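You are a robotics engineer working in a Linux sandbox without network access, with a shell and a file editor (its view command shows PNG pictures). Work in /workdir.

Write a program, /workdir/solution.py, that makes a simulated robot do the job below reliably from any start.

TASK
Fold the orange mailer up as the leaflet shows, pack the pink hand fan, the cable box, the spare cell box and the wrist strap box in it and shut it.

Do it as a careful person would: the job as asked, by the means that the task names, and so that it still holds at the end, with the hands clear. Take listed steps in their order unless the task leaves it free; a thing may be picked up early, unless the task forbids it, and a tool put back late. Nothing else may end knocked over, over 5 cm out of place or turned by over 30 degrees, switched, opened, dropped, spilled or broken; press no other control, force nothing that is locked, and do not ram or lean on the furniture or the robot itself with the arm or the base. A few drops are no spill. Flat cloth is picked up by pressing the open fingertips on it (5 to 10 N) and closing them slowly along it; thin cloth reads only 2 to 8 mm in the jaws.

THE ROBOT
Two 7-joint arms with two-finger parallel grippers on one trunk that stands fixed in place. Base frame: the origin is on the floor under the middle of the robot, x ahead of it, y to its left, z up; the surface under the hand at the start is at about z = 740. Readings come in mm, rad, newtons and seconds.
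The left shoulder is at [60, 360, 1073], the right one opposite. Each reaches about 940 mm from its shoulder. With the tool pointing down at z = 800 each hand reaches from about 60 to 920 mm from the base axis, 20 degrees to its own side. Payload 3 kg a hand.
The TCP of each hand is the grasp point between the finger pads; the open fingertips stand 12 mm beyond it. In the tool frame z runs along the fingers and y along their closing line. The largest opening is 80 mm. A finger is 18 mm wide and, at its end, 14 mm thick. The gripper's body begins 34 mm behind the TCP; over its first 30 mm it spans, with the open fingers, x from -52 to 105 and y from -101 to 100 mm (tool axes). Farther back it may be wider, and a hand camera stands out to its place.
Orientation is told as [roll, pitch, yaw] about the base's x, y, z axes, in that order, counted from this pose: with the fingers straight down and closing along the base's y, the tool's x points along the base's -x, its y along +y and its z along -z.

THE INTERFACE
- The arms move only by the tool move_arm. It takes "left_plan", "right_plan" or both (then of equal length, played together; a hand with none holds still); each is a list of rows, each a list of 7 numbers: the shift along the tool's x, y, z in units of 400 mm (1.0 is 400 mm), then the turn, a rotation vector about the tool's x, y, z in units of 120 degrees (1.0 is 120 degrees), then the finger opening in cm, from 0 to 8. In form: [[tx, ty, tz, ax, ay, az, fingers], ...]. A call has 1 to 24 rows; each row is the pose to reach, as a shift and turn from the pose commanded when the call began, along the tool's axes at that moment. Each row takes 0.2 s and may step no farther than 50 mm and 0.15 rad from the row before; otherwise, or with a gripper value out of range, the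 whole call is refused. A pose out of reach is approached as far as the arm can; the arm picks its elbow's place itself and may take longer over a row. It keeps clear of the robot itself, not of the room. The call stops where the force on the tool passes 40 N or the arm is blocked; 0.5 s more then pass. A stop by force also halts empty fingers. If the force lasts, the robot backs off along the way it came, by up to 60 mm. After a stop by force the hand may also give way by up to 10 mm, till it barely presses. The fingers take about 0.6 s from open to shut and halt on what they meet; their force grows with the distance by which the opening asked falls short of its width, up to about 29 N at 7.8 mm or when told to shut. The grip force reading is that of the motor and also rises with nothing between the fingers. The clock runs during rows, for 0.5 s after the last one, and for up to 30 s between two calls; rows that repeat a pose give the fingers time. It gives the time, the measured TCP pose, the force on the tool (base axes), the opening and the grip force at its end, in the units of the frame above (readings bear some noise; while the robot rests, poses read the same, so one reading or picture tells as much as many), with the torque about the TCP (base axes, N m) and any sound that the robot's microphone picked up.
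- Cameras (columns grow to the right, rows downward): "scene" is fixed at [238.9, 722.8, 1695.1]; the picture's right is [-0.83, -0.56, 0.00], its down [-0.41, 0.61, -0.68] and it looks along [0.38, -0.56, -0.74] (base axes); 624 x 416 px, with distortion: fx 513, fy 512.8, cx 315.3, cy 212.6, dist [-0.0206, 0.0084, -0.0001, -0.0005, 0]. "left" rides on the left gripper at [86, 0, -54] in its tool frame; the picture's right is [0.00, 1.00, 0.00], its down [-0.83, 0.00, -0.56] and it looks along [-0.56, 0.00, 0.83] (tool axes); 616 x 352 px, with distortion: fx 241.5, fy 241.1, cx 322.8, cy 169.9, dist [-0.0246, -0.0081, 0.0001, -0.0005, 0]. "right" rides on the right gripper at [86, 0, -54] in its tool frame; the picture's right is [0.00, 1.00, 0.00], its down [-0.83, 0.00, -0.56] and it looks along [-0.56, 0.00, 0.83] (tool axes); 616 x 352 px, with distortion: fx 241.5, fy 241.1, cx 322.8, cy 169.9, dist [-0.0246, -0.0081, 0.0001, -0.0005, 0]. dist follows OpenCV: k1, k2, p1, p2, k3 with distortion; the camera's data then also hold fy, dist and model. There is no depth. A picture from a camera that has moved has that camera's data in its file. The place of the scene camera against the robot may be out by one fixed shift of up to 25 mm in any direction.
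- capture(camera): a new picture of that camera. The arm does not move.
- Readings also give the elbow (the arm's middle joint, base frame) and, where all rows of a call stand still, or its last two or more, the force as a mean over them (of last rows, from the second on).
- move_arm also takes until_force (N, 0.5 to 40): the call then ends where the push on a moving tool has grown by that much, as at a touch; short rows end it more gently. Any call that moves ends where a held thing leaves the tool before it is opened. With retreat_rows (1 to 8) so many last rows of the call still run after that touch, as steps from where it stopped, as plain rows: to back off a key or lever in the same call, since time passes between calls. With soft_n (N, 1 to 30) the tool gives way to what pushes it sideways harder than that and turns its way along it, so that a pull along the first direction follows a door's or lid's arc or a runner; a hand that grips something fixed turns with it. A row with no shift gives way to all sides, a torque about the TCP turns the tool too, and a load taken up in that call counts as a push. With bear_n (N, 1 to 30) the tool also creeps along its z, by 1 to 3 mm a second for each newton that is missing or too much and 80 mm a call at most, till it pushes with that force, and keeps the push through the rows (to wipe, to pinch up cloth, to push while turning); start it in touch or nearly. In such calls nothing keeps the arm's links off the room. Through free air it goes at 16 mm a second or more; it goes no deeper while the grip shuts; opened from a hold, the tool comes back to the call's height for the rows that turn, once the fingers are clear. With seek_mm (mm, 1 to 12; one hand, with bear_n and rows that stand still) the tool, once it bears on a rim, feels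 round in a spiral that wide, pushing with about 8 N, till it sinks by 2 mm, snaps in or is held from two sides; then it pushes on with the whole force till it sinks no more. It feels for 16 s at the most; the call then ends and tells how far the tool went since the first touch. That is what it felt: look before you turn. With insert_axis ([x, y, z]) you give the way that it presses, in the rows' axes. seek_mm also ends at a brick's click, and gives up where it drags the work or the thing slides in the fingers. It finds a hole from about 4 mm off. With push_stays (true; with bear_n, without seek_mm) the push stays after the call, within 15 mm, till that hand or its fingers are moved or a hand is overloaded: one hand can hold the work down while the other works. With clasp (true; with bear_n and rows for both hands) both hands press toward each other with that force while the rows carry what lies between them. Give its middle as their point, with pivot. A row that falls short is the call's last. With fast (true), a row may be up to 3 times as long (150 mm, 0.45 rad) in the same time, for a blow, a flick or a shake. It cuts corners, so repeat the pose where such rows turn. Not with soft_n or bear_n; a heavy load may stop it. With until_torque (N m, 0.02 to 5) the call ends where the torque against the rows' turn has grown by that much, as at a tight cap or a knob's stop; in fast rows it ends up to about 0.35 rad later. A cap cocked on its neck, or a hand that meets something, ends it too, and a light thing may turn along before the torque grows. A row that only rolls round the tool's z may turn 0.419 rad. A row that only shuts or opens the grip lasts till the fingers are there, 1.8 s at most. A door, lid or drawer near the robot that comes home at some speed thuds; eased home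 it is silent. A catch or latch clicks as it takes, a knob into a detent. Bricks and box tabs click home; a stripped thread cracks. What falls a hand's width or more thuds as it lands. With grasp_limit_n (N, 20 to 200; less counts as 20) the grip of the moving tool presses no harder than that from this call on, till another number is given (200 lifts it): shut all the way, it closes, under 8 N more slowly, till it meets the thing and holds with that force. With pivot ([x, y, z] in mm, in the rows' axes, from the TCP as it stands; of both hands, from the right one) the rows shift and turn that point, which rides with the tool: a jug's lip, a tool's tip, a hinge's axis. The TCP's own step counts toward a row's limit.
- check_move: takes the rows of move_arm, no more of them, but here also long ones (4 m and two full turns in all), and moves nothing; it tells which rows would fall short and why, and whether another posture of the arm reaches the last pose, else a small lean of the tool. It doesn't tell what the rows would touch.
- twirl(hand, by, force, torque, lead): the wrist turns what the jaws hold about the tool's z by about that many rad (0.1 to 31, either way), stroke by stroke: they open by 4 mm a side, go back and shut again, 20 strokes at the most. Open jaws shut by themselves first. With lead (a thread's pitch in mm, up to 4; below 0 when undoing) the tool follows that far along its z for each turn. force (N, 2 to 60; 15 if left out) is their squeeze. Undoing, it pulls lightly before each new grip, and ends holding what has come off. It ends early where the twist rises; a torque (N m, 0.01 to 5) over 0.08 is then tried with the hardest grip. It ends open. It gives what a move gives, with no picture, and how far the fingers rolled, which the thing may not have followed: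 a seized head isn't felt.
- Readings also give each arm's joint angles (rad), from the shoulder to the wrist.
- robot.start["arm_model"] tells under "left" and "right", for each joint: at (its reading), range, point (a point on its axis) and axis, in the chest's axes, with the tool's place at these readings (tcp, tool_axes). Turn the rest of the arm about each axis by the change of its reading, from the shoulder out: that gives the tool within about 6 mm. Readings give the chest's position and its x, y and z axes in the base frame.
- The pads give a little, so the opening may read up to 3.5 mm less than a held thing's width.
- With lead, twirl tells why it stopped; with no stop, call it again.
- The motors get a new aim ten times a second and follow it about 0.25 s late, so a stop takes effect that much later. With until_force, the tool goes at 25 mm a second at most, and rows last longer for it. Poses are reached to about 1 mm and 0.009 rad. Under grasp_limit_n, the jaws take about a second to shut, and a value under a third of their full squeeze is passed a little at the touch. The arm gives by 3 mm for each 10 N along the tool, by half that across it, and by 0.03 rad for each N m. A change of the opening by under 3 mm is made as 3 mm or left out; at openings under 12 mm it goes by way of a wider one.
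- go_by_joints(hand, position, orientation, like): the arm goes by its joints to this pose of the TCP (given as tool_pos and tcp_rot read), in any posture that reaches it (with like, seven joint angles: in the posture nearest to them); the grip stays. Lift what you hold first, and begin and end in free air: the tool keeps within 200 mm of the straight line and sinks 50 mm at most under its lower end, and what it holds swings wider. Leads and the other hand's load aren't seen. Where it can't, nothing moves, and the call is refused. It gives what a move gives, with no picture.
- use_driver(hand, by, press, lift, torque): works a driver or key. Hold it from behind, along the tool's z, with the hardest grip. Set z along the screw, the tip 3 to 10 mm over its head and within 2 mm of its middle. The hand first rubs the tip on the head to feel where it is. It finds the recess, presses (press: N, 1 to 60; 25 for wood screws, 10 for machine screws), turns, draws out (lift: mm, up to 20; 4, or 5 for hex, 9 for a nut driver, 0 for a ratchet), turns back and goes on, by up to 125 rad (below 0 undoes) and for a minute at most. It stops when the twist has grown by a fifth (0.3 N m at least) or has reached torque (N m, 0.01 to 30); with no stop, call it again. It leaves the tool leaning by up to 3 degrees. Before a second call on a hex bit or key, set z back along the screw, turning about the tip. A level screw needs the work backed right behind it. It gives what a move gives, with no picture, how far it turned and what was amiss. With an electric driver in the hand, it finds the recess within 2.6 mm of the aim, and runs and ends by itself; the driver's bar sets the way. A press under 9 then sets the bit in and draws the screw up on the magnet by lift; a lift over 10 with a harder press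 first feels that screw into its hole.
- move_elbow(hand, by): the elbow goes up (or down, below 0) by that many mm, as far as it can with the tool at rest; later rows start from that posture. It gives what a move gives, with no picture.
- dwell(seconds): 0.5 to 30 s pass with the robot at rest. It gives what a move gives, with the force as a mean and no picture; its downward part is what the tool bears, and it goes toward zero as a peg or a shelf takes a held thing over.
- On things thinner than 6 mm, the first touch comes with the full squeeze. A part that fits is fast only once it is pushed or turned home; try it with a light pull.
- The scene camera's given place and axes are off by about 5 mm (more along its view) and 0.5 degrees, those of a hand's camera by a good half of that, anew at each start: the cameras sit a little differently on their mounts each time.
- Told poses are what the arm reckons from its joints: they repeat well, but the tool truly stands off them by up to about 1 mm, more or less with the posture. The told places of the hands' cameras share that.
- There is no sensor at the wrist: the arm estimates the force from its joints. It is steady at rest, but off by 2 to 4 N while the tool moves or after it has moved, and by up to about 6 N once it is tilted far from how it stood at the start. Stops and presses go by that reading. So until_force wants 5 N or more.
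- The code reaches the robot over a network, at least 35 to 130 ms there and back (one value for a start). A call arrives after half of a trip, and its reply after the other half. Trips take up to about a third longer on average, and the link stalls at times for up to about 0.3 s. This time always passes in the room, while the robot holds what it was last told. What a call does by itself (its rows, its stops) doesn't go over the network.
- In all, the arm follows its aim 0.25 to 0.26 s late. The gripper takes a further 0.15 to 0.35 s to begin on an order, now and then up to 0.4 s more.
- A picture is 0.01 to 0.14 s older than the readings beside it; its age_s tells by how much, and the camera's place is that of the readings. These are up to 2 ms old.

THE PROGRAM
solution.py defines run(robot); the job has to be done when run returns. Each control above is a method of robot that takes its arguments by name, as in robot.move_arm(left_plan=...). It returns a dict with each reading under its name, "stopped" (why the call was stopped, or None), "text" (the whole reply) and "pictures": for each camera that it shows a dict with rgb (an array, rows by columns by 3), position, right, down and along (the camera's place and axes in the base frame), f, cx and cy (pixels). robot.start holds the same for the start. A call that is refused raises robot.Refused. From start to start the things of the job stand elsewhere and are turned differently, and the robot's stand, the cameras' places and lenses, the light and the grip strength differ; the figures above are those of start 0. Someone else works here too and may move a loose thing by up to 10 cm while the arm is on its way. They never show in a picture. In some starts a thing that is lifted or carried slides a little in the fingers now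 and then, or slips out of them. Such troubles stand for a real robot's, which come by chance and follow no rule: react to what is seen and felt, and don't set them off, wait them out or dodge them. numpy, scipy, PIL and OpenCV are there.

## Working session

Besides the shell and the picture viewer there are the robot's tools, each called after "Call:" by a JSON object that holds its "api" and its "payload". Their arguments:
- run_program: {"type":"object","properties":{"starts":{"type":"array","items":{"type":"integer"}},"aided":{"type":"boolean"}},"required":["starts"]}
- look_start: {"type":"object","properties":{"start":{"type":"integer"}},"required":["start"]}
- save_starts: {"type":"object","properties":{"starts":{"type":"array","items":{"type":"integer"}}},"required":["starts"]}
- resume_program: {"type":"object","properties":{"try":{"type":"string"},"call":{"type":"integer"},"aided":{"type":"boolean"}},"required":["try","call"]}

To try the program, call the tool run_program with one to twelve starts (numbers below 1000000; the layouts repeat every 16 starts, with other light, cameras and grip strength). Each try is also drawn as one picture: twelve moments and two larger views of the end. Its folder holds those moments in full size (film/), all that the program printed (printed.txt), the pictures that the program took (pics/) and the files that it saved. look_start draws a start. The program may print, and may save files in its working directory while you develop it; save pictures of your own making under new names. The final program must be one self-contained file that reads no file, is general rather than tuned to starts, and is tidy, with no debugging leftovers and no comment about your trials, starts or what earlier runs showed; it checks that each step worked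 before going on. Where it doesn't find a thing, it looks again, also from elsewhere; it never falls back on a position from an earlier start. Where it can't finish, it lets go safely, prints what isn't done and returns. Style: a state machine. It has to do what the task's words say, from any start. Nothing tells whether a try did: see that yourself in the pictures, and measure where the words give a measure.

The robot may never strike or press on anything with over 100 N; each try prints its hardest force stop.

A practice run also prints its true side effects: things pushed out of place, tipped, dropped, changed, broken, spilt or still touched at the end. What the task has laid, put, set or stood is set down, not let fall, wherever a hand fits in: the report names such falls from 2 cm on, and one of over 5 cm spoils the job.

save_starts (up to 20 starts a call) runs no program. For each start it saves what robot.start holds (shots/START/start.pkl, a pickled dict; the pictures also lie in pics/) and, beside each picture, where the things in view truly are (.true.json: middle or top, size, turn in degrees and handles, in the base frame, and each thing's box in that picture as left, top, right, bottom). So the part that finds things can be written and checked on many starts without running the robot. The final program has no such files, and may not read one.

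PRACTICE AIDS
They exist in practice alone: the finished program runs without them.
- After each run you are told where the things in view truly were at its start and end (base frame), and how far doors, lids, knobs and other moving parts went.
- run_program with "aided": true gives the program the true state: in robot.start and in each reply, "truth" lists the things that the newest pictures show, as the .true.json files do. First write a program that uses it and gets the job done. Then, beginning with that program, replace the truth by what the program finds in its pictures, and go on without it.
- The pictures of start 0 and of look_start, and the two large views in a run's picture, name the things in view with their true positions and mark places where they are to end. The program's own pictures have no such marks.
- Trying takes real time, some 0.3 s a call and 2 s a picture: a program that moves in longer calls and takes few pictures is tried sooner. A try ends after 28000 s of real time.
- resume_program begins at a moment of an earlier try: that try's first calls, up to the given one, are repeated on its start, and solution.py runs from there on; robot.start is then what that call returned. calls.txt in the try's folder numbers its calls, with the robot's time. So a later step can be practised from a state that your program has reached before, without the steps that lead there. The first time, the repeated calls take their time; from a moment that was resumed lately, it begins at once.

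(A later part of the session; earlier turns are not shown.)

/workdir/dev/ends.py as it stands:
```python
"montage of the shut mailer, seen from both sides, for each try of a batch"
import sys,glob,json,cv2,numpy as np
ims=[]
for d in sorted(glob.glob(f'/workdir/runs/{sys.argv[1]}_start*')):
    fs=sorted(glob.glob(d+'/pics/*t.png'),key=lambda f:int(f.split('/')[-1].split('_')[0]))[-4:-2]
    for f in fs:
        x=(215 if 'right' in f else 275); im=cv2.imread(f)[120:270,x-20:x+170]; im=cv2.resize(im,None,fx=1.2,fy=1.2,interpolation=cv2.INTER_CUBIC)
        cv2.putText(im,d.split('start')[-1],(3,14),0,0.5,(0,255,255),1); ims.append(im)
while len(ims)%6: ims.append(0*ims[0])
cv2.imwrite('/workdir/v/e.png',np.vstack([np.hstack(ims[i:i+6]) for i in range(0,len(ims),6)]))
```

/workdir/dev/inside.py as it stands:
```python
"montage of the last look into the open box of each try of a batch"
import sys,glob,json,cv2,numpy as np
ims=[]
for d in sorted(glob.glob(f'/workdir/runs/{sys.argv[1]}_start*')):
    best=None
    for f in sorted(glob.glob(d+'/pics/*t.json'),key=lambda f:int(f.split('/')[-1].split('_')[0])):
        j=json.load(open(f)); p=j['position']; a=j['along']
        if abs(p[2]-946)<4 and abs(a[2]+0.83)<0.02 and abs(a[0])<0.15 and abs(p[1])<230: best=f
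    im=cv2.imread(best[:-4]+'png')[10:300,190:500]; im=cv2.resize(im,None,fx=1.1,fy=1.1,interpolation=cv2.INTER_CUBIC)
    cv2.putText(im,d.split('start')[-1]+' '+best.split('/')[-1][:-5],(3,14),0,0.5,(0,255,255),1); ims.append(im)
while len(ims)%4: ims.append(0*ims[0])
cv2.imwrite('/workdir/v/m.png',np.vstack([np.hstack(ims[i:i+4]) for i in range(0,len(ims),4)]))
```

Call:
{"api": "run_program", "payload": {"starts": [212,204,201,205,213,207,208,202,203,206]}}

```text
start 212: the program ran to its end; ended at 1086 s after 580 calls; force stops 0; side effects: none; picture: runs/087_start212/film.png
truly, at the start (base frame, mm): orange mailer middle [568.0, -195.0, 741.0], turned 26.0 degrees; pink hand fan middle [511.0, 243.0, 765.0], turned -5.0 degrees; orange mailer inside top [566.0, -192.0, 743.0], turned 26.0 degrees; cable box middle [355.0, -462.0, 750.0], turned -136.0 degrees; spare cell box middle [483.0, -420.0, 752.0], turned 161.0 degrees; wrist strap box middle [550.0, -507.0, 749.0], turned -84.0 degrees; orange mailer left lid wing middle [358.0, -61.0, 741.0], turned to 0.0 degrees (shut 90.0, open 0.0); orange mailer lid middle [476.0, -5.0, 741.0], turned to 0.0 degrees (shut 90.0, open 0.0); orange mailer tuck flap middle [432.0, 86.0, 741.0], turned to -0.0 degrees (shut 90.0, open 0.0); orange mailer left back ear middle [395.0, -162.0, 741.0], turned to 0.0 degrees (shut 90.0, open 0.0); orange mailer back wall middle [521.0, -99.0, 741.0], turned to -0.0 degrees (shut 90.0, open 0.0); orange mailer left front ear middle [486.0, -351.0, 741.0], turned to -0.0 degrees (shut 90.0, open 0.0); orange mailer left inner wall middle [359.0, -296.0, 741.0], turned to 0.0 degrees (shut 90.0, open 0.0); orange mailer right lid wing middle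 [593.0, 53.0, 741.0], turned to 0.0 degrees (shut 90.0, open 0.0); orange mailer left wall top middle [395.0, -279.0, 741.0], turned to 0.0 degrees (shut 90.0, open 0.0); orange mailer left outer wall middle [432.0, -261.0, 741.0], turned to 0.0 degrees (shut 90.0, open 0.0)
truly, at the end (base frame, mm): orange mailer left wall top middle [445.0, 38.0, 816.0], turned to 93.8 degrees (shut 90.0, open 0.0); orange mailer right wall top middle [442.0, -182.0, 817.0], turned to 89.6 degrees (shut 90.0, open 0.0); orange mailer left outer wall middle [445.0, 42.0, 779.0], turned to 89.7 degrees (shut 90.0, open 0.0); orange mailer left lid wing middle [446.0, 31.0, 786.0], turned to 89.2 degrees (shut 90.0, open 0.0); orange mailer right outer wall middle [442.0, -185.0, 779.0], turned to 89.6 degrees (shut 90.0, open 0.0); orange mailer left inner wall middle [445.0, 35.0, 779.0], turned to 85.7 degrees (shut 90.0, open 0.0); orange mailer right inner wall middle [442.0, -178.0, 780.0], turned to 89.8 degrees (shut 90.0, open 0.0); mailer leaflet middle [778.0, 336.0, 873.0], turned -100.0 degrees; orange mailer lid middle [444.0, -72.0, 814.0], turned to 91.1 degrees (shut 90.0, open 0.0); orange mailer front wall middle [374.0, -71.0, 779.0], turned to 89.3 degrees (shut 90.0, open 0.0); blue cell middle [563.0, 576.0, 776.0], turned -93.0 degrees
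truly, parts that move: orange mailer left lid wing turns from 90 (shut) to 0 (open) degrees: 0 at the start, 0 to 145.5 on the way, 89.2 at the end; orange mailer lid turns from 90 (shut) to 0 (open) degrees: 0 at the start, -1.6 to 91.1 on the way, 91.1 at the end; orange mailer tuck flap turns from 90 (shut) to 0 (open) degrees: -0 at the start, -44.6 to 122 on the way, 88.6 at the end; orange mailer left back ear turns from 90 (shut) to 0 (open) degrees: 0 at the start, -22 to 143.3 on the way, 89.6 at the end; orange mailer back wall turns from 90 (shut) to 0 (open) degrees: -0 at the start, -0 to 145.5 on the way, 90.9 at the end; orange mailer left front ear turns from 90 (shut) to 0 (open) degrees: -0 at the start, -22.3 to 147.3 on the way, 89.6 at the end; orange mailer left inner wall turns from 90 (shut) to 0 (open) degrees: 0 at the start, 0 to 109.5 on the way, 85.7 at the end; orange mailer right lid wing turns from 90 (shut) to 0 (open) degrees: 0 at the start, 0 to 142.9 on the way, 89.2 at the end
Backing off: the hand can't get at the cable box

start 204: the program ran to its end; ended at 1013 s after 541 calls; force stops 0; side effects: none; picture: runs/087_start204/film.png
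truly, at the start (base frame, mm): orange mailer middle [598.0, 13.0, 741.0], turned -32.0 degrees; pink hand fan middle [634.0, 423.0, 765.0], turned 5.0 degrees; orange mailer inside top [600.0, 17.0, 743.0], turned -32.0 degrees; cable box middle [476.0, -212.0, 750.0], turned 137.0 degrees; spare cell box middle [567.0, -236.0, 752.0], turned 168.0 degrees; wrist strap box middle [692.0, -299.0, 749.0], turned -134.0 degrees; orange mailer left back ear middle [533.0, 177.0, 741.0], turned to 0.0 degrees (shut 90.0, open 0.0); orange mailer left outer wall middle [469.0, 93.0, 741.0], turned to -0.0 degrees (shut 90.0, open 0.0); orange mailer left wall top middle [435.0, 114.0, 741.0], turned to 0.0 degrees (shut 90.0, open 0.0); orange mailer left inner wall middle [400.0, 135.0, 741.0], turned to 0.0 degrees (shut 90.0, open 0.0); orange mailer left lid wing middle [598.0, 262.0, 741.0], turned to 0.0 degrees (shut 90.0, open 0.0); orange mailer back wall middle [654.0, 104.0, 741.0], turned to -0.0 degrees (shut 90.0, open 0.0); orange mailer left front ear middle [422.0, -2.0, 741.0], turned to -0.0 degrees (shut 90.0, open 0.0); orange mailer right front ear middle [663.0, -151.0, 741.0], turned to -0.0 degrees (shut 90.0, open 0.0); orange mailer front wall middle [542.0, -77.0, 741.0], turned to 0.0 degrees (shut 90.0, open 0.0); orange mailer lid middle [709.0, 193.0, 741.0], turned to 0.0 degrees (shut 90.0, open 0.0)
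truly, at the end (base frame, mm): orange mailer right wall top middle [500.0, -108.0, 817.0], turned to 85.9 degrees (shut 90.0, open 0.0); orange mailer left wall top middle [495.0, 112.0, 817.0], turned to 90.1 degrees (shut 90.0, open 0.0); orange mailer right outer wall middle [500.0, -112.0, 779.0], turned to 89.7 degrees (shut 90.0, open 0.0); orange mailer left outer wall middle [495.0, 115.0, 779.0], turned to 89.6 degrees (shut 90.0, open 0.0); orange mailer right inner wall middle [500.0, -104.0, 780.0], turned to 93.6 degrees (shut 90.0, open 0.0); orange mailer left lid wing middle [496.0, 104.0, 786.0], turned to 89.2 degrees (shut 90.0, open 0.0); orange mailer lid middle [498.0, 2.0, 814.0], turned to 91.2 degrees (shut 90.0, open 0.0); orange mailer front wall middle [428.0, 0.0, 779.0], turned to 89.3 degrees (shut 90.0, open 0.0)
truly, parts that move: orange mailer left back ear turns from 90 (shut) to 0 (open) degrees: 0 at the start, -23.9 to 141.5 on the way, 89.6 at the end; orange mailer left outer wall turns from 90 (shut) to 0 (open) degrees: -0 at the start, -0.1 to 90.3 on the way, 89.6 at the end; orange mailer left wall top turns from 90 (shut) to 0 (open) degrees: 0 at the start, 0 to 99.2 on the way, 90.1 at the end; orange mailer left inner wall turns from 90 (shut) to 0 (open) degrees: 0 at the start, 0 to 107 on the way, 89.4 at the end; orange mailer left lid wing turns from 90 (shut) to 0 (open) degrees: 0 at the start, 0 to 143 on the way, 89.2 at the end; orange mailer back wall turns from 90 (shut) to 0 (open) degrees: -0 at the start, -0 to 146.2 on the way, 90.8 at the end; orange mailer left front ear turns from 90 (shut) to 0 (open) degrees: -0 at the start, -22.4 to 145.4 on the way, 89.6 at the end; orange mailer right front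 ear turns from 90 (shut) to 0 (open) degrees: -0 at the start, -22.4 to 146.9 on the way, 89.6 at the end

start 201: the program ran to its end; ended at 1171 s after 623 calls; force stops 6, the hardest at 51 N; side effects: none; picture: runs/087_start201/film.png
truly, at the start (base frame, mm): orange mailer middle [528.0, -112.0, 741.0], turned 47.0 degrees; pink hand fan middle [613.0, 361.0, 765.0], turned 32.0 degrees; orange mailer inside top [526.0, -110.0, 743.0], turned 47.0 degrees; cable box middle [598.0, -365.0, 750.0], turned 81.0 degrees; spare cell box middle [684.0, -410.0, 752.0], turned 109.0 degrees; wrist strap box middle [705.0, -336.0, 749.0], turned -9.0 degrees; orange mailer left front ear middle [509.0, -288.0, 741.0], turned to -0.0 degrees (shut 90.0, open 0.0); orange mailer left wall top middle [398.0, -253.0, 741.0], turned to 0.0 degrees (shut 90.0, open 0.0); orange mailer right back ear middle [548.0, 63.0, 741.0], turned to 0.0 degrees (shut 90.0, open 0.0); orange mailer left outer wall middle [426.0, -223.0, 741.0], turned to 0.0 degrees (shut 90.0, open 0.0); orange mailer left inner wall middle [370.0, -282.0, 741.0], turned to 0.0 degrees (shut 90.0, open 0.0); orange mailer front wall middle [606.0, -185.0, 741.0], turned to 0.0 degrees (shut 90.0, open 0.0); orange mailer right lid wing middle [462.0, 128.0, 741.0], turned to 0.0 degrees (shut 90.0, open 0.0); orange mailer right wall top middle [659.0, 28.0, 741.0], turned to 0.0 degrees (shut 90.0, open 0.0); orange mailer right outer wall middle [631.0, -2.0, 741.0], turned to -0.0 degrees (shut 90.0, open 0.0); orange mailer right inner wall middle [687.0, 58.0, 741.0], turned to 0.0 degrees (shut 90.0, open 0.0)
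truly, at the end (base frame, mm): orange mailer right wall top middle [480.0, -162.0, 817.0], turned to 90.0 degrees (shut 90.0, open 0.0); orange mailer left wall top middle [487.0, 58.0, 816.0], turned to 93.9 degrees (shut 90.0, open 0.0); orange mailer left outer wall middle [487.0, 62.0, 779.0], turned to 89.7 degrees (shut 90.0, open 0.0); orange mailer right outer wall middle [480.0, -165.0, 779.0], turned to 89.6 degrees (shut 90.0, open 0.0); orange mailer left lid wing middle [487.0, 51.0, 786.0], turned to 88.5 degrees (shut 90.0, open 0.0); orange mailer right inner wall middle [480.0, -158.0, 780.0], turned to 89.4 degrees (shut 90.0, open 0.0); orange mailer left inner wall middle [487.0, 55.0, 779.0], turned to 86.2 degrees (shut 90.0, open 0.0); orange mailer lid middle [484.0, -52.0, 814.0], turned to 91.3 degrees (shut 90.0, open 0.0); orange mailer front wall middle [414.0, -50.0, 779.0], turned to 89.3 degrees (shut 90.0, open 0.0); mailer leaflet middle [881.0, 347.0, 873.0], turned -99.0 degrees
truly, parts that move: orange mailer left front ear turns from 90 (shut) to 0 (open) degrees: -0 at the start, -22.3 to 146.5 on the way, 89.6 at the end; orange mailer left wall top turns from 90 (shut) to 0 (open) degrees: 0 at the start, 0 to 98.6 on the way, 93.9 at the end; orange mailer right back ear turns from 90 (shut) to 0 (open) degrees: 0 at the start, -20.7 to 142.4 on the way, 89.6 at the end; orange mailer left outer wall turns from 90 (shut) to 0 (open) degrees: 0 at the start, -0.1 to 90.3 on the way, 89.7 at the end; orange mailer left inner wall turns from 90 (shut) to 0 (open) degrees: 0 at the start, 0 to 106.5 on the way, 86.2 at the end; orange mailer front wall turns from 90 (shut) to 0 (open) degrees: 0 at the start, 0 to 144.7 on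 the way, 89.3 at the end; orange mailer right lid wing turns from 90 (shut) to 0 (open) degrees: 0 at the start, 0 to 144.2 on the way, 89.2 at the end; orange mailer right wall top turns from 90 (shut) to 0 (open) degrees: 0 at the start, 0 to 90.5 on the way, 90 at the end
Backing off: stopped in row 6 (left hand): the force on the tool passed its limit at 40 N (the readings are from after the stop); the commanded pose is now the measured one
Backing off: stopped in row 6 (left hand): the force on the tool passed its limit at 40 N (the readings are from after the stop); the commanded pose is now the measured one
Backing off: stopped in row 7 (left hand): the force on the tool passed its limit at 40 N (the readings are from after the stop); the commanded pose is now the measured one
Backing off: stopped in row 6 (right hand): the force on the tool passed its limit at 51 N (the readings are from after the stop); the commanded pose is now the measured one
Backing off: stopped in row 6 (right hand): the force on the tool passed its limit at 51 N (the readings are from after the stop); the commanded pose is now the measured one

start 205: the program ran to its end; ended at 1095 s after 607 calls; force stops 4, the hardest at 40 N; side effects: none; picture: runs/087_start205/film.png
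truly, at the start (base frame, mm): orange mailer middle [695.0, -172.0, 741.0], turned 66.0 degrees; pink hand fan middle [522.0, 263.0, 765.0], turned -37.0 degrees; orange mailer inside top [692.0, -170.0, 743.0], turned 66.0 degrees; cable box middle [438.0, -464.0, 750.0], turned -165.0 degrees; spare cell box middle [740.0, -499.0, 752.0], turned -100.0 degrees; wrist strap box middle [646.0, -516.0, 749.0], turned 93.0 degrees; orange mailer right lid wing middle [553.0, 33.0, 741.0], turned to 0.0 degrees (shut 90.0, open 0.0); orange mailer tuck flap middle [409.0, -46.0, 741.0], turned to -0.0 degrees (shut 90.0, open 0.0); orange mailer lid middle [502.0, -87.0, 741.0], turned to 0.0 degrees (shut 90.0, open 0.0); orange mailer right back ear middle [656.0, 0.0, 741.0], turned to 0.0 degrees (shut 90.0, open 0.0); orange mailer back wall middle [598.0, -129.0, 741.0], turned to -0.0 degrees (shut 90.0, open 0.0); orange mailer left inner wall middle [602.0, -385.0, 741.0], turned to 0.0 degrees (shut 90.0, open 0.0); orange mailer left lid wing middle [448.0, -206.0, 741.0], turned to 0.0 degrees (shut 90.0, open 0.0); orange mailer left wall top middle [618.0, -348.0, 741.0], turned to 0.0 degrees (shut 90.0, open 0.0); head barrel middle [561.0, -801.0, 762.0], turned -86.0 degrees; orange mailer right outer wall middle [756.0, -34.0, 741.0], turned to 0.0 degrees (shut 90.0, open 0.0)
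truly, at the end (base frame, mm): orange mailer right wall top middle [496.0, -125.0, 817.0], turned to 89.4 degrees (shut 90.0, open 0.0); orange mailer left wall top middle [501.0, 95.0, 817.0], turned to 89.8 degrees (shut 90.0, open 0.0); orange mailer right outer wall middle [496.0, -129.0, 779.0], turned to 89.6 degrees (shut 90.0, open 0.0); orange mailer left outer wall middle [501.0, 98.0, 779.0], turned to 89.6 degrees (shut 90.0, open 0.0); orange mailer left lid wing middle [501.0, 87.0, 786.0], turned to 89.2 degrees (shut 90.0, open 0.0); orange mailer right inner wall middle [496.0, -122.0, 780.0], turned to 90.1 degrees (shut 90.0, open 0.0); orange mailer left inner wall middle [501.0, 91.0, 780.0], turned to 89.6 degrees (shut 90.0, open 0.0); orange mailer lid middle [499.0, -15.0, 814.0], turned to 91.2 degrees (shut 90.0, open 0.0); orange mailer back wall middle [567.0, -17.0, 779.0], turned to 90.8 degrees (shut 90.0, open 0.0); orange bush middle [520.0, 576.0, 748.0], turned -91.0 degrees; orange mailer front wall middle [429.0, -14.0, 779.0], turned to 89.3 degrees (shut 90.0, open 0.0); blue cell middle [663.0, 576.0, 776.0], turned -93.0 degrees; mailer leaflet middle [917.0, 332.0, 873.0], turned -88.0 degrees; speed knob middle [592.0, 646.0, 751.0], turned -96.0 degrees
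truly, parts that move: orange mailer right lid wing turns from 90 (shut) to 0 (open) degrees: 0 at the start, 0 to 144.7 on the way, 89.2 at the end; orange mailer tuck flap turns from 90 (shut) to 0 (open) degrees: -0 at the start, -44.3 to 121.9 on the way, 88.5 at the end; orange mailer lid turns from 90 (shut) to 0 (open) degrees: 0 at the start, -1.5 to 91.2 on the way, 91.2 at the end; orange mailer right back ear turns from 90 (shut) to 0 (open) degrees: 0 at the start, -21 to 141.8 on the way, 89.6 at the end; orange mailer back wall turns from 90 (shut) to 0 (open) degrees: -0 at the start, -0 to 145.1 on the way, 90.8 at the end; orange mailer left inner wall turns from 90 (shut) to 0 (open) degrees: 0 at the start, 0 to 109.1 on the way, 89.6 at the end; orange mailer left lid wing turns from 90 (shut) to 0 (open) degrees: 0 at the start, 0 to 144.8 on the way, 89.2 at the end; orange mailer left wall top turns from 90 (shut) to 0 (open) degrees: 0 at the start, 0 to 99.5 on the way, 89.8 at the end
Backing off: the edge slipped off the fingers
Backing off: stopped in row 3 (left hand): the force on the tool passed its limit at 40 N (the readings are from after the stop); the commanded pose is now the measured one
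Backing off: stopped in row 1 (left hand): the force on the tool passed its limit at 40 N (the readings are from after the stop); the commanded pose is now the measured one
Backing off: stopped in row 3 (left hand): the force on the tool passed its limit at 40 N (the readings are from after the stop); the commanded pose is now the measured one
Backing off: stopped in row 3 (left hand): the force on the tool passed its limit at 40 N (the readings are from after the stop); the commanded pose is now the measured one

start 213: the program ran to its end; ended at 957 s after 523 calls; force stops 1, the hardest at 41 N; side effects: none; picture: runs/087_start213/film.png
truly, at the start (base frame, mm): orange mailer middle [456.0, -127.0, 741.0], turned -53.0 degrees; pink hand fan middle [479.0, 262.0, 765.0], turned -13.0 degrees; orange mailer inside top [460.0, -124.0, 743.0], turned -53.0 degrees; cable box middle [478.0, -395.0, 750.0], turned 32.0 degrees; spare cell box middle [384.0, -424.0, 752.0], turned 145.0 degrees; wrist strap box middle [610.0, -498.0, 749.0], turned -165.0 degrees; orange mailer back wall middle [542.0, -63.0, 741.0], turned to -0.0 degrees (shut 90.0, open 0.0); orange mailer lid middle [626.0, 0.0, 741.0], turned to -0.0 degrees (shut 90.0, open 0.0); orange mailer left lid wing middle [549.0, 105.0, 741.0], turned to 0.0 degrees (shut 90.0, open 0.0); orange mailer left back ear middle [456.0, 50.0, 741.0], turned to 0.0 degrees (shut 90.0, open 0.0); orange mailer right lid wing middle [705.0, -104.0, 741.0], turned to 0.0 degrees (shut 90.0, open 0.0); orange mailer tuck flap middle [707.0, 60.0, 741.0], turned to -0.0 degrees (shut 90.0, open 0.0); orange mailer right back ear middle [625.0, -177.0, 741.0], turned to 0.0 degrees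 (shut 90.0, open 0.0); orange mailer left outer wall middle [366.0, -6.0, 741.0], turned to -0.0 degrees (shut 90.0, open 0.0); orange mailer right front ear middle [457.0, -303.0, 741.0], turned to -0.0 degrees (shut 90.0, open 0.0); orange mailer right outer wall middle [547.0, -248.0, 741.0], turned to -0.0 degrees (shut 90.0, open 0.0)
truly, at the end (base frame, mm): orange mailer left wall top middle [509.0, 76.0, 816.0], turned to 93.1 degrees (shut 90.0, open 0.0); orange mailer right wall top middle [500.0, -144.0, 817.0], turned to 81.4 degrees (shut 90.0, open 0.0); orange mailer left outer wall middle [509.0, 79.0, 779.0], turned to 89.7 degrees (shut 90.0, open 0.0); orange mailer right outer wall middle [499.0, -148.0, 779.0], turned to 89.7 degrees (shut 90.0, open 0.0); orange mailer left lid wing middle [509.0, 68.0, 786.0], turned to 89.2 degrees (shut 90.0, open 0.0); orange mailer right inner wall middle [500.0, -140.0, 781.0], turned to 98.0 degrees (shut 90.0, open 0.0); orange mailer left inner wall middle [509.0, 72.0, 779.0], turned to 86.4 degrees (shut 90.0, open 0.0); mailer leaflet middle [809.0, 394.0, 873.0], turned -87.0 degrees; orange mailer lid middle [505.0, -34.0, 814.0], turned to 91.1 degrees (shut 90.0, open 0.0); orange mailer front wall middle [435.0, -31.0, 779.0], turned to 89.2 degrees (shut 90.0, open 0.0); blue cell middle [613.0, 576.0, 776.0], turned -93.0 degrees; orange bush middle [470.0, 576.0, 748.0], turned -91.0 degrees; thumb nut middle [403.0, 575.0, 750.0], turned -85.0 degrees
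truly, parts that move: orange mailer back wall turns from 90 (shut) to 0 (open) degrees: -0 at the start, -0 to 145.1 on the way, 90.9 at the end; orange mailer lid turns from 90 (shut) to 0 (open) degrees: -0 at the start, -1.4 to 91.1 on the way, 91.1 at the end; orange mailer left lid wing turns from 90 (shut) to 0 (open) degrees: 0 at the start, 0 to 144.6 on the way, 89.2 at the end; orange mailer left back ear turns from 90 (shut) to 0 (open) degrees: 0 at the start, -21 to 141.6 on the way, 89.6 at the end; orange mailer right lid wing turns from 90 (shut) to 0 (open) degrees: 0 at the start, 0 to 144.8 on the way, 89.3 at the end; orange mailer tuck flap turns from 90 (shut) to 0 (open) degrees: -0 at the start, -45 to 121.9 on the way, 88.6 at the end; orange mailer right back ear turns from 90 (shut) to 0 (open) degrees: 0 at the start, -21 to 142.8 on the way, 89.6 at the end; orange mailer left outer wall turns from 90 (shut) to 0 (open) degrees: -0 at the start, -0.4 to 90.3 on the way, 89.7 at the end

start 207: the program ran to its end; ended at 1140 s after 629 calls; force stops 1, the hardest at 46 N; side effects: none; picture: runs/087_start207/film.png
truly, at the start (base frame, mm): orange mailer middle [503.0, -149.0, 741.0], turned -69.0 degrees; pink hand fan middle [370.0, 307.0, 765.0], turned 25.0 degrees; orange mailer inside top [507.0, -148.0, 743.0], turned -69.0 degrees; cable box middle [518.0, -533.0, 750.0], turned 19.0 degrees; spare cell box middle [410.0, -436.0, 752.0], turned -143.0 degrees; wrist strap box middle [590.0, -476.0, 749.0], turned -78.0 degrees; orange mailer left outer wall middle [451.0, -8.0, 741.0], turned to 0.0 degrees (shut 90.0, open 0.0); orange mailer left wall top middle [436.0, 30.0, 741.0], turned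 to 0.0 degrees (shut 90.0, open 0.0); orange mailer left back ear middle [553.0, 20.0, 741.0], turned to 0.0 degrees (shut 90.0, open 0.0); orange mailer left inner wall middle [422.0, 68.0, 741.0], turned to 0.0 degrees (shut 90.0, open 0.0); orange mailer left front ear middle [355.0, -54.0, 741.0], turned to -0.0 degrees (shut 90.0, open 0.0); orange mailer back wall middle [603.0, -112.0, 741.0], turned to -0.0 degrees (shut 90.0, open 0.0); orange mailer front wall middle [404.0, -186.0, 741.0], turned to 0.0 degrees (shut 90.0, open 0.0); orange mailer left lid wing middle [657.0, 47.0, 741.0], turned to 0.0 degrees (shut 90.0, open 0.0); orange mailer lid middle [702.0, -75.0, 741.0], turned to 0.0 degrees (shut 90.0, open 0.0); orange mailer right front ear middle [454.0, -318.0, 741.0], turned to -0.0 degrees (shut 90.0, open 0.0)
truly, at the end (base frame, mm): orange mailer right wall top middle [453.0, -170.0, 817.0], turned to 89.7 degrees (shut 90.0, open 0.0); orange mailer left wall top middle [450.0, 50.0, 816.0], turned to 91.3 degrees (shut 90.0, open 0.0); orange mailer right outer wall middle [453.0, -174.0, 779.0], turned to 89.6 degrees (shut 90.0, open 0.0); orange mailer left outer wall middle [450.0, 53.0, 779.0], turned to 89.6 degrees (shut 90.0, open 0.0); orange mailer right inner wall middle [452.0, -167.0, 780.0], turned to 89.7 degrees (shut 90.0, open 0.0); orange mailer left inner wall middle [450.0, 46.0, 779.0], turned to 88.2 degrees (shut 90.0, open 0.0); mailer leaflet middle [754.0, 359.0, 873.0], turned -89.0 degrees; orange mailer lid middle [451.0, -60.0, 814.0], turned to 91.0 degrees (shut 90.0, open 0.0); orange mailer front wall middle [382.0, -61.0, 779.0], turned to 89.3 degrees (shut 90.0, open 0.0); blue cell middle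 [563.0, 576.0, 776.0], turned -93.0 degrees
truly, parts that move: orange mailer left outer wall turns from 90 (shut) to 0 (open) degrees: 0 at the start, -0.6 to 90.3 on the way, 89.6 at the end; orange mailer left wall top turns from 90 (shut) to 0 (open) degrees: 0 at the start, 0 to 99.3 on the way, 91.3 at the end; orange mailer left back ear turns from 90 (shut) to 0 (open) degrees: 0 at the start, -22.9 to 140.3 on the way, 89.6 at the end; orange mailer left inner wall turns from 90 (shut) to 0 (open) degrees: 0 at the start, 0 to 103.5 on the way, 88.2 at the end; orange mailer left front ear turns from 90 (shut) to 0 (open) degrees: -0 at the start, -19.3 to 144.9 on the way, 89.6 at the end; orange mailer back wall turns from 90 (shut) to 0 (open) degrees: -0 at the start, -0 to 145.8 on the way, 90.9 at the end; orange mailer front wall turns from 90 (shut) to 0 (open) degrees: 0 at the start, 0 to 143.5 on the way, 89.3 at the end; orange mailer left lid wing turns from 90 (shut) to 0 (open) degrees: 0 at the start, 0 to 143.9 on the way, 89.2 at the end
Backing off: stopped in row 12 (right hand): the held thing left the tool; the commanded pose is now the measured one
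Backing off: stopped in row 4 (right hand): the held thing left the tool; the commanded pose is now the measured one

start 208: the program ran to its end; ended at 997 s after 509 calls; force stops 1, the hardest at 40 N; side effects: none; picture: runs/087_start208/film.png
truly, at the start (base frame, mm): orange mailer middle [472.0, -23.0, 741.0], turned -72.0 degrees; pink hand fan middle [521.0, 294.0, 765.0], turned -18.0 degrees; orange mailer inside top [476.0, -22.0, 743.0], turned -72.0 degrees; cable box middle [686.0, -324.0, 750.0], turned 23.0 degrees; spare cell box middle [523.0, -380.0, 752.0], turned 20.0 degrees; wrist strap box middle [377.0, -296.0, 749.0], turned 16.0 degrees; orange mailer right inner wall middle [546.0, -244.0, 741.0], turned to 0.0 degrees (shut 90.0, open 0.0); orange mailer left outer wall middle [425.0, 120.0, 741.0], turned to 0.0 degrees (shut 90.0, open 0.0); orange mailer left front ear middle [328.0, 77.0, 741.0], turned to -0.0 degrees (shut 90.0, open 0.0); orange mailer right wall top middle [533.0, -205.0, 741.0], turned to 0.0 degrees (shut 90.0, open 0.0); orange mailer right front ear middle [417.0, -191.0, 741.0], turned to -0.0 degrees (shut 90.0, open 0.0); orange mailer left wall top middle [412.0, 159.0, 741.0], turned to 0.0 degrees (shut 90.0, open 0.0); orange mailer right outer wall middle [520.0, -167.0, 741.0], turned to -0.0 degrees (shut 90.0, open 0.0); orange mailer front wall middle [371.0, -57.0, 741.0], turned to 0.0 degrees (shut 90.0, open 0.0); orange mailer left inner wall middle [399.0, 197.0, 741.0], turned to 0.0 degrees (shut 90.0, open 0.0); orange mailer left back ear middle [527.0, 144.0, 741.0], turned to 0.0 degrees (shut 90.0, open 0.0)
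truly, at the end (base frame, mm): orange mailer right wall top middle [497.0, -102.0, 817.0], turned to 84.0 degrees (shut 90.0, open 0.0); orange mailer left wall top middle [497.0, 118.0, 817.0], turned to 90.1 degrees (shut 90.0, open 0.0); orange mailer right outer wall middle [497.0, -105.0, 779.0], turned to 89.7 degrees (shut 90.0, open 0.0); orange mailer left outer wall middle [497.0, 122.0, 779.0], turned to 89.6 degrees (shut 90.0, open 0.0); orange mailer right inner wall middle [497.0, -98.0, 780.0], turned to 95.4 degrees (shut 90.0, open 0.0); orange mailer left lid wing middle [498.0, 111.0, 786.0], turned to 89.2 degrees (shut 90.0, open 0.0); orange mailer left inner wall middle [497.0, 115.0, 779.0], turned to 89.3 degrees (shut 90.0, open 0.0); orange mailer lid middle [498.0, 8.0, 814.0], turned to 91.2 degrees (shut 90.0, open 0.0); orange mailer front wall middle [428.0, 8.0, 779.0], turned to 89.4 degrees (shut 90.0, open 0.0); blue cell middle [663.0, 626.0, 776.0], turned -93.0 degrees; mailer leaflet middle [906.0, 418.0, 873.0], turned -96.0 degrees
truly, parts that move: orange mailer right inner wall turns from 90 (shut) to 0 (open) degrees: 0 at the start, 0 to 118.8 on the way, 95.4 at the end; orange mailer left outer wall turns from 90 (shut) to 0 (open) degrees: 0 at the start, 0 to 90.3 on the way, 89.6 at the end; orange mailer left front ear turns from 90 (shut) to 0 (open) degrees: -0 at the start, -22.5 to 146.5 on the way, 89.6 at the end; orange mailer right wall top turns from 90 (shut) to 0 (open) degrees: 0 at the start, 0 to 85.1 on the way, 84 at the end; orange mailer right front ear turns from 90 (shut) to 0 (open) degrees: -0 at the start, -22.5 to 147.3 on the way, 89.6 at the end; orange mailer left wall top turns from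 90 (shut) to 0 (open) degrees: 0 at the start, -0.1 to 99.6 on the way, 90.1 at the end; orange mailer right outer wall turns from 90 (shut) to 0 (open) degrees: -0 at the start, -1 to 90.4 on the way, 89.7 at the end; orange mailer front wall turns from 90 (shut) to 0 (open) degrees: 0 at the start, 0 to 144.7 on the way, 89.4 at the end

start 202: the program ran to its end; ended at 987 s after 511 calls; force stops 1, the hardest at 40 N; side effects: none; picture: runs/087_start202/film.png
truly, at the start (base frame, mm): orange mailer middle [533.0, 34.0, 741.0], turned -73.0 degrees; pink hand fan middle [520.0, 448.0, 765.0], turned -6.0 degrees; orange mailer inside top [537.0, 35.0, 743.0], turned -73.0 degrees; cable box middle [483.0, -345.0, 750.0], turned -144.0 degrees; spare cell box middle [638.0, -340.0, 752.0], turned -91.0 degrees; wrist strap box middle [762.0, -208.0, 749.0], turned 129.0 degrees; orange mailer right inner wall middle [601.0, -188.0, 741.0], turned to 0.0 degrees (shut 90.0, open 0.0); orange mailer right wall top middle [589.0, -149.0, 741.0], turned to 0.0 degrees (shut 90.0, open 0.0); orange mailer left back ear middle [592.0, 200.0, 741.0], turned to 0.0 degrees (shut 90.0, open 0.0); orange mailer right outer wall middle [577.0, -110.0, 741.0], turned to -0.0 degrees (shut 90.0, open 0.0); orange mailer left outer wall middle [488.0, 178.0, 741.0], turned to 0.0 degrees (shut 90.0, open 0.0); orange mailer left lid wing middle [697.0, 221.0, 741.0], turned to 0.0 degrees (shut 90.0, open 0.0); orange mailer right front ear middle [474.0, -132.0, 741.0], turned to -0.0 degrees (shut 90.0, open 0.0); orange mailer left wall top middle [476.0, 217.0, 741.0], turned to 0.0 degrees (shut 90.0, open 0.0); orange mailer back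 wall middle [635.0, 65.0, 741.0], turned to -0.0 degrees (shut 90.0, open 0.0); orange mailer left inner wall middle [464.0, 256.0, 741.0], turned to 0.0 degrees (shut 90.0, open 0.0)
truly, at the end (base frame, mm): orange mailer right wall top middle [494.0, -91.0, 816.0], turned to 93.5 degrees (shut 90.0, open 0.0); orange mailer left wall top middle [490.0, 129.0, 817.0], turned to 89.5 degrees (shut 90.0, open 0.0); orange mailer right outer wall middle [494.0, -94.0, 779.0], turned to 89.7 degrees (shut 90.0, open 0.0); orange mailer left outer wall middle [490.0, 133.0, 779.0], turned to 89.6 degrees (shut 90.0, open 0.0); orange mailer left lid wing middle [491.0, 122.0, 786.0], turned to 89.2 degrees (shut 90.0, open 0.0); orange mailer right inner wall middle [494.0, -87.0, 779.0], turned to 85.9 degrees (shut 90.0, open 0.0); orange mailer left inner wall middle [490.0, 126.0, 780.0], turned to 89.9 degrees (shut 90.0, open 0.0); orange mailer lid middle [493.0, 19.0, 814.0], turned to 91.2 degrees (shut 90.0, open 0.0); orange mailer front wall middle [423.0, 18.0, 779.0], turned to 89.4 degrees (shut 90.0, open 0.0)
truly, parts that move: orange mailer right inner wall turns from 90 (shut) to 0 (open) degrees: 0 at the start, 0 to 101.9 on the way, 85.9 at the end; orange mailer right wall top turns from 90 (shut) to 0 (open) degrees: 0 at the start, 0 to 94.6 on the way, 93.5 at the end; orange mailer left back ear turns from 90 (shut) to 0 (open) degrees: 0 at the start, -22 to 140.9 on the way, 89.6 at the end; orange mailer right outer wall turns from 90 (shut) to 0 (open) degrees: -0 at the start, -0 to 90.3 on the way, 89.7 at the end; orange mailer left outer wall turns from 90 (shut) to 0 (open) degrees: 0 at the start, 0 to 90.3 on the way, 89.6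 at the end; orange mailer left lid wing turns from 90 (shut) to 0 (open) degrees: 0 at the start, 0 to 144.1 on the way, 89.2 at the end; orange mailer right front ear turns from 90 (shut) to 0 (open) degrees: -0 at the start, -23.2 to 147.2 on the way, 89.6 at the end; orange mailer left wall top turns from 90 (shut) to 0 (open) degrees: 0 at the start, 0 to 98.6 on the way, 89.5 at the end

start 203: the program ran to its end; ended at 1045 s after 536 calls; force stops 0; side effects: none; picture: runs/087_start203/film.png
truly, at the start (base frame, mm): orange mailer middle [523.0, -93.0, 741.0], turned -105.0 degrees; pink hand fan middle [519.0, 311.0, 765.0], turned 13.0 degrees; orange mailer inside top [527.0, -94.0, 743.0], turned -105.0 degrees; cable box middle [595.0, -373.0, 750.0], turned -109.0 degrees; spare cell box middle [446.0, -511.0, 752.0], turned -49.0 degrees; wrist strap box middle [572.0, -455.0, 749.0], turned 133.0 degrees; orange mailer right inner wall middle [461.0, -317.0, 741.0], turned to 0.0 degrees (shut 90.0, open 0.0); orange mailer right wall top middle [472.0, -278.0, 741.0], turned to 0.0 degrees (shut 90.0, open 0.0); orange mailer right outer wall middle [483.0, -239.0, 741.0], turned to 0.0 degrees (shut 90.0, open 0.0); orange mailer left front ear middle [460.0, 71.0, 741.0], turned to -0.0 degrees (shut 90.0, open 0.0); orange mailer right back ear middle [587.0, -258.0, 741.0], turned to 0.0 degrees (shut 90.0, open 0.0); orange mailer left outer wall middle [564.0, 52.0, 741.0], turned to 0.0 degrees (shut 90.0, open 0.0); orange mailer left wall top middle [574.0, 92.0, 741.0], turned to 0.0 degrees (shut 90.0, open 0.0); orange mailer right front ear middle [384.0, -201.0, 741.0], turned to -0.0 degrees (shut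 90.0, open 0.0); orange mailer front wall middle [421.0, -65.0, 741.0], turned to 0.0 degrees (shut 90.0, open 0.0); orange mailer left inner wall middle [585.0, 130.0, 741.0], turned to 0.0 degrees (shut 90.0, open 0.0)
truly, at the end (base frame, mm): orange mailer right wall top middle [504.0, -107.0, 817.0], turned to 89.7 degrees (shut 90.0, open 0.0); orange mailer left wall top middle [500.0, 113.0, 817.0], turned to 89.7 degrees (shut 90.0, open 0.0); orange mailer right outer wall middle [504.0, -111.0, 779.0], turned to 89.6 degrees (shut 90.0, open 0.0); orange mailer left outer wall middle [500.0, 116.0, 779.0], turned to 89.6 degrees (shut 90.0, open 0.0); orange mailer right inner wall middle [504.0, -104.0, 780.0], turned to 89.7 degrees (shut 90.0, open 0.0); orange mailer left inner wall middle [500.0, 109.0, 780.0], turned to 89.7 degrees (shut 90.0, open 0.0); orange mailer lid middle [503.0, 3.0, 814.0], turned to 91.4 degrees (shut 90.0, open 0.0); orange bush middle [520.0, 576.0, 748.0], turned -91.0 degrees; blue cell middle [663.0, 576.0, 776.0], turned -93.0 degrees; orange mailer front wall middle [433.0, 2.0, 779.0], turned to 89.3 degrees (shut 90.0, open 0.0); mailer leaflet middle [883.0, 356.0, 873.0], turned -87.0 degrees; blue cell middle [663.0, 644.0, 776.0], turned -85.0 degrees
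truly, parts that move: orange mailer right inner wall turns from 90 (shut) to 0 (open) degrees: 0 at the start, 0 to 106.4 on the way, 89.7 at the end; orange mailer right wall top turns from 90 (shut) to 0 (open) degrees: 0 at the start, 0 to 94.9 on the way, 89.7 at the end; orange mailer right outer wall turns from 90 (shut) to 0 (open) degrees: 0 at the start, 0 to 90.3 on the way, 89.6 at the end; orange mailer left front ear turns from 90 (shut) to 0 (open) degrees: -0 at the start, -23.7 to 145.3 on the way, 89.6 at the end; orange mailer right back ear turns from 90 (shut) to 0 (open) degrees: 0 at the start, -22.2 to 143.3 on the way, 89.6 at the end; orange mailer left outer wall turns from 90 (shut) to 0 (open) degrees: 0 at the start, -0.4 to 90.3 on the way, 89.6 at the end; orange mailer left wall top turns from 90 (shut) to 0 (open) degrees: 0 at the start, 0 to 98.4 on the way, 89.7 at the end; orange mailer right front ear turns from 90 (shut) to 0 (open) degrees: -0 at the start, -23.7 to 148.5 on the way, 89.6 at the end

start 206: the program ran to its end; ended at 989 s after 516 calls; force stops 1, the hardest at 40 N; side effects: none; picture: runs/087_start206/film.png
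truly, at the start (base frame, mm): orange mailer middle [415.0, -29.0, 741.0], turned -78.0 degrees; pink hand fan middle [422.0, 288.0, 765.0], turned -11.0 degrees; orange mailer inside top [418.0, -28.0, 743.0], turned -78.0 degrees; cable box middle [707.0, -285.0, 750.0], turned -163.0 degrees; spare cell box middle [678.0, -427.0, 752.0], turned -146.0 degrees; wrist strap box middle [438.0, -384.0, 749.0], turned 53.0 degrees; orange mailer right inner wall middle [464.0, -256.0, 741.0], turned to 0.0 degrees (shut 90.0, open 0.0); orange mailer left outer wall middle [382.0, 119.0, 741.0], turned to 0.0 degrees (shut 90.0, open 0.0); orange mailer right wall top middle [456.0, -216.0, 741.0], turned to 0.0 degrees (shut 90.0, open 0.0); orange mailer left wall top middle [374.0, 159.0, 741.0], turned to 0.0 degrees (shut 90.0, open 0.0); orange mailer left back ear middle [487.0, 132.0, 741.0], turned to 0.0 degrees (shut 90.0, open 0.0); orange mailer left front ear middle [282.0, 87.0, 741.0], turned to -0.0 degrees (shut 90.0, open 0.0); orange mailer back wall middle [519.0, -6.0, 741.0], turned to -0.0 degrees (shut 90.0, open 0.0); orange mailer front wall middle [311.0, -51.0, 741.0], turned to 0.0 degrees (shut 90.0, open 0.0); orange mailer left inner wall middle [365.0, 198.0, 741.0], turned to 0.0 degrees (shut 90.0, open 0.0); orange mailer right outer wall middle [447.0, -176.0, 741.0], turned to -0.0 degrees (shut 90.0, open 0.0)
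truly, at the end (base frame, mm): orange mailer right wall top middle [464.0, -139.0, 817.0], turned to 88.1 degrees (shut 90.0, open 0.0); orange mailer left wall top middle [461.0, 81.0, 816.0], turned to 93.3 degrees (shut 90.0, open 0.0); orange mailer right outer wall middle [464.0, -142.0, 779.0], turned to 89.6 degrees (shut 90.0, open 0.0); orange mailer left outer wall middle [461.0, 85.0, 779.0], turned to 89.7 degrees (shut 90.0, open 0.0); orange mailer left lid wing middle [462.0, 74.0, 786.0], turned to 89.2 degrees (shut 90.0, open 0.0); orange mailer right inner wall middle [464.0, -135.0, 780.0], turned to 91.3 degrees (shut 90.0, open 0.0); orange mailer left inner wall middle [461.0, 78.0, 779.0], turned to 86.2 degrees (shut 90.0, open 0.0); orange mailer lid middle [463.0, -29.0, 814.0], turned to 91.2 degrees (shut 90.0, open 0.0); mailer leaflet middle [814.0, 376.0, 873.0], turned -92.0 degrees; orange mailer tuck flap middle [397.0, -30.0, 778.0], turned to 88.5 degrees (shut 90.0, open 0.0); orange mailer front wall middle [393.0, -30.0, 779.0], turned to 89.3 degrees (shut 90.0, open 0.0); blue cell middle [613.0, 626.0, 776.0], turned -93.0 degrees
truly, parts that move: orange mailer right inner wall turns from 90 (shut) to 0 (open) degrees: 0 at the start, 0 to 118.4 on the way, 91.3 at the end; orange mailer left outer wall turns from 90 (shut) to 0 (open) degrees: 0 at the start, -0.4 to 90.3 on the way, 89.7 at the end; orange mailer right wall top turns from 90 (shut) to 0 (open) degrees: 0 at the start, -0.1 to 89.5 on the way, 88.1 at the end; orange mailer left wall top turns from 90 (shut) to 0 (open) degrees: 0 at the start, 0 to 99.5 on the way, 93.3 at the end; orange mailer left back ear turns from 90 (shut) to 0 (open) degrees: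 0 at the start, -21.1 to 140.1 on the way, 89.6 at the end; orange mailer left front ear turns from 90 (shut) to 0 (open) degrees: -0 at the start, -20.4 to 146.2 on the way, 89.6 at the end; orange mailer back wall turns from 90 (shut) to 0 (open) degrees: -0 at the start, -0 to 145.2 on the way, 90.8 at the end; orange mailer front wall turns from 90 (shut) to 0 (open) degrees: 0 at the start, 0 to 143.9 on the way, 89.3 at the end
```

```bash
cd /workdir; python dev/inside.py 087; python dev/ends.py 087; for r in 201 205; do echo == $r; grep -n -i "stop" runs/087_start$r/calls.txt | cut -c1-200 | head; done; head -5 runs/087_start201/calls.txt | cut -c1-300
```

```text
== 201
== 205
1 2.0 s move_arm
2 2.1 s capture
3 2.2 s capture
4 5.5 s move_arm
5 5.6 s capture
```

View /workdir/v/m.png

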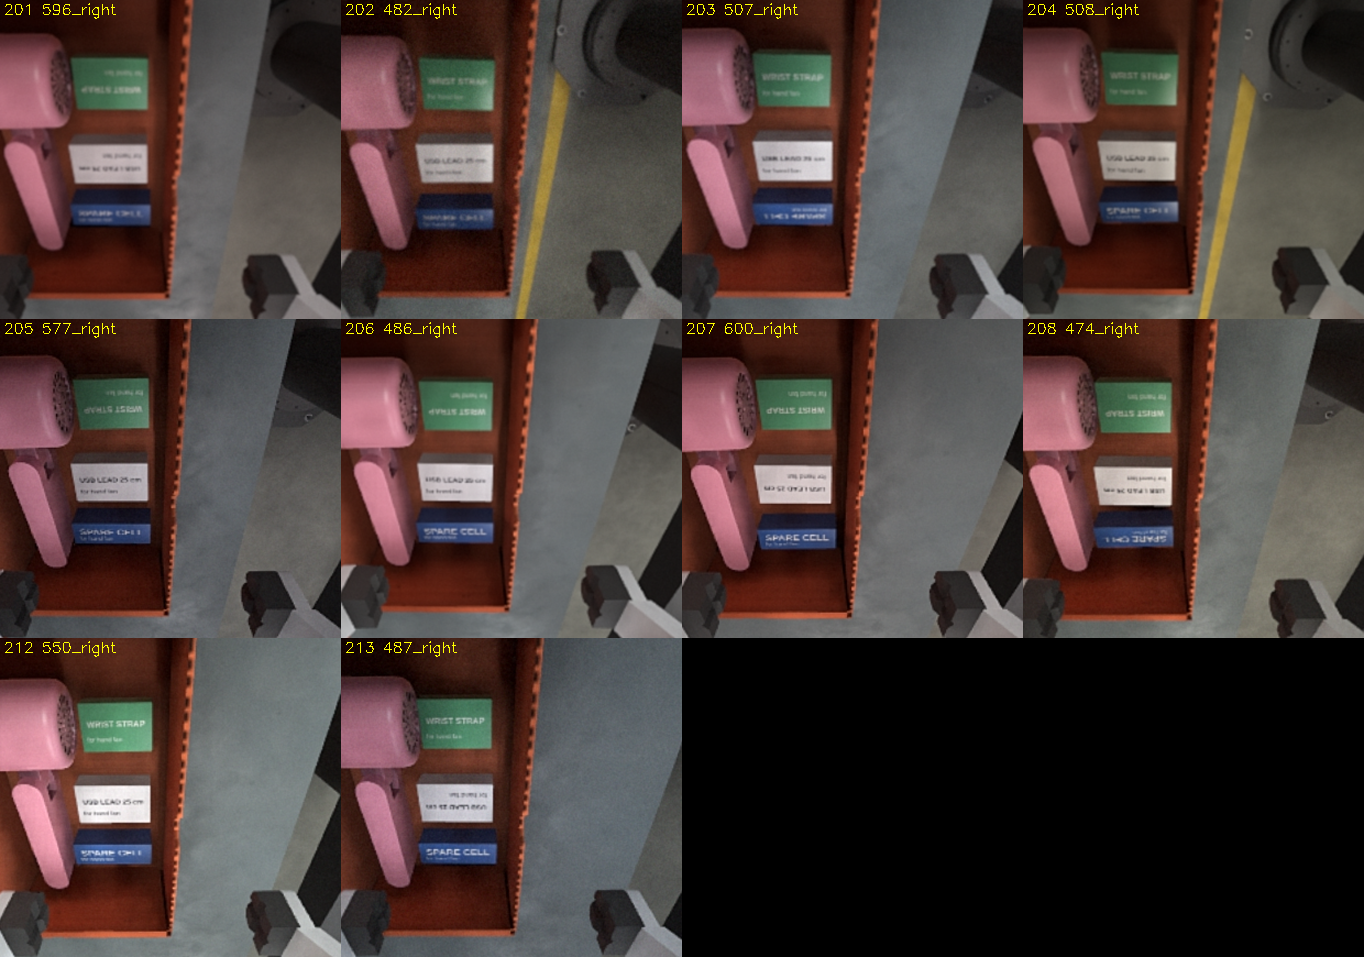

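View /workdir/v/e.png

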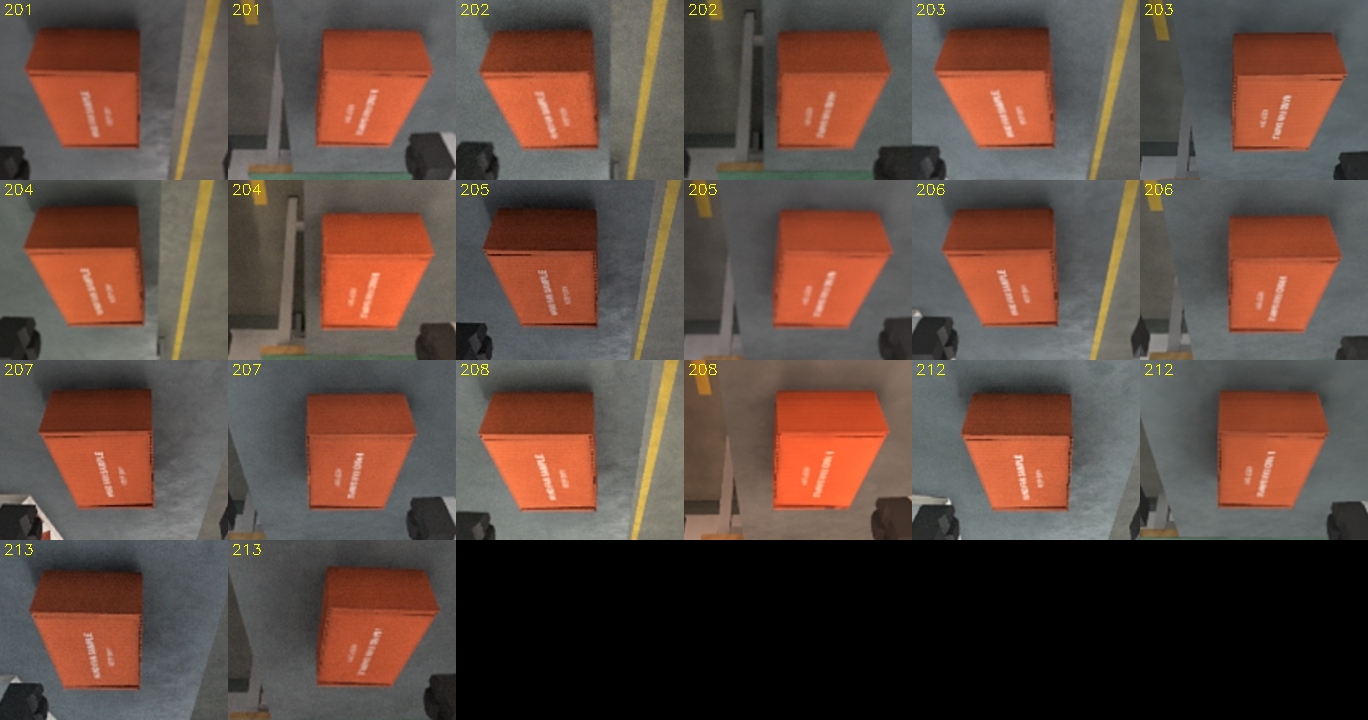

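```bash
cd /workdir; ls runs/087_start201; head -3 runs/087_start201/joints.txt | cut -c1-300; wc -l runs/087_start201/joints.txt; for r in 201 205 203; do echo == $r; python - <<EOF
L=[l.split() for l in open('/workdir/runs/087_start$r/calls.txt')]
o=''
for l in L:
    c={'move_arm':'.','capture':'c','dwell':'D','go_by_joints':'j','move_elbow':'e'}[l[3]]
    o+=c+(f'[{l[0]}]' if c=='D' else '')
print(o)
EOF
done
```

```text
calls.txt
film
film.png
pics
printed.txt
solution.py
== 201
.cc.cc.cc.jj.cc.c...............jj.jj.cc.c................j.j.cc.c...............j.j.cc.c.............D[103]...j.cc.c.......j.cc.c........D[134]...j.cc.c........j.cc.c.......D[165].......D[173]...cc.j.cc.c.e.......D[195]...D[199]......e..cc.j.cc.c.e.......D[227]...D[231]......e..cc.j.cc.c.e..........D[262].c..........................e..cc.jj.cc.c.e..........j.cc.j.cc.c.e..........j.cc.jj.cc.c.e..........D[363].c................................................e..cc.j.cc...c.c........D[438]....c..cc..cc......c..cc.j.cc...c.c............c..cc.j.cc...c.c............c..cc.j.cc...c.c............c..cc.j.cc.c.....D[559]...cc.j.cc.c.....D[577]...cc.j.cc..c........D[599]............D[612]....cc.j.cc
== 205
.cc.cc.cc.jj.cc.c..............j..cc.c.........D[48]...j.cc.c.......j.cc.c...............cc.c...............j.j.cc.c...............cc.c...............cc.c............D[163]....cc...c.c..........cc.c........j.cc.c.......D[211].......D[219]...cc.j.cc.c.e.......D[241]...D[245]......e..cc.j.cc.c.e.......D[273]...D[277]......e..cc.j.cc.c.e..........D[308].c..........................e..cc.jj.cc.c.e..........D[362].c..............................e..cc.j.cc...c.c........D[419]....c..cc..cc......c..cc.j.cc...c.c............c..cc.j.cc...c.c............c..cc..cc...c..c.c............c..cc.j.cc.c.....D[542]...cc.j.cc.c.....D[560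]...cc.j.cc..c........D[582]............D[595]....cc.jj.cc
== 203
.cc.cc.cc.jj.cc.c..........D[28]...j.cc.c.......j.cc.c.........D[60]....cc.c.......j.cc...c.c..........cc.c.......D[107].......D[115]...cc.j.cc.c.e.......D[137]...D[141]......e..cc.j.cc.c.e.......D[169]...D[173]......e..cc.jj.cc.c.e..........D[205].c................................................e..cc.j.cc.c.e...........D[281].c..............................................e..cc.jj.cc...c.c........D[355]....c..cc..cc......c..cc..cc...c.c............c..cc.j.cc...c.c............c..cc.j.cc...c.c............c..cc..cc.c.....D[474]...cc..cc.c.....D[491]...cc..cc..c.......D[511]............D[524]....cc.jj.cchead: cannot open 'runs/087_start201/joints.txt' for reading: No such file or directory
wc: runs/087_start201/joints.txt: No such file or directory
```

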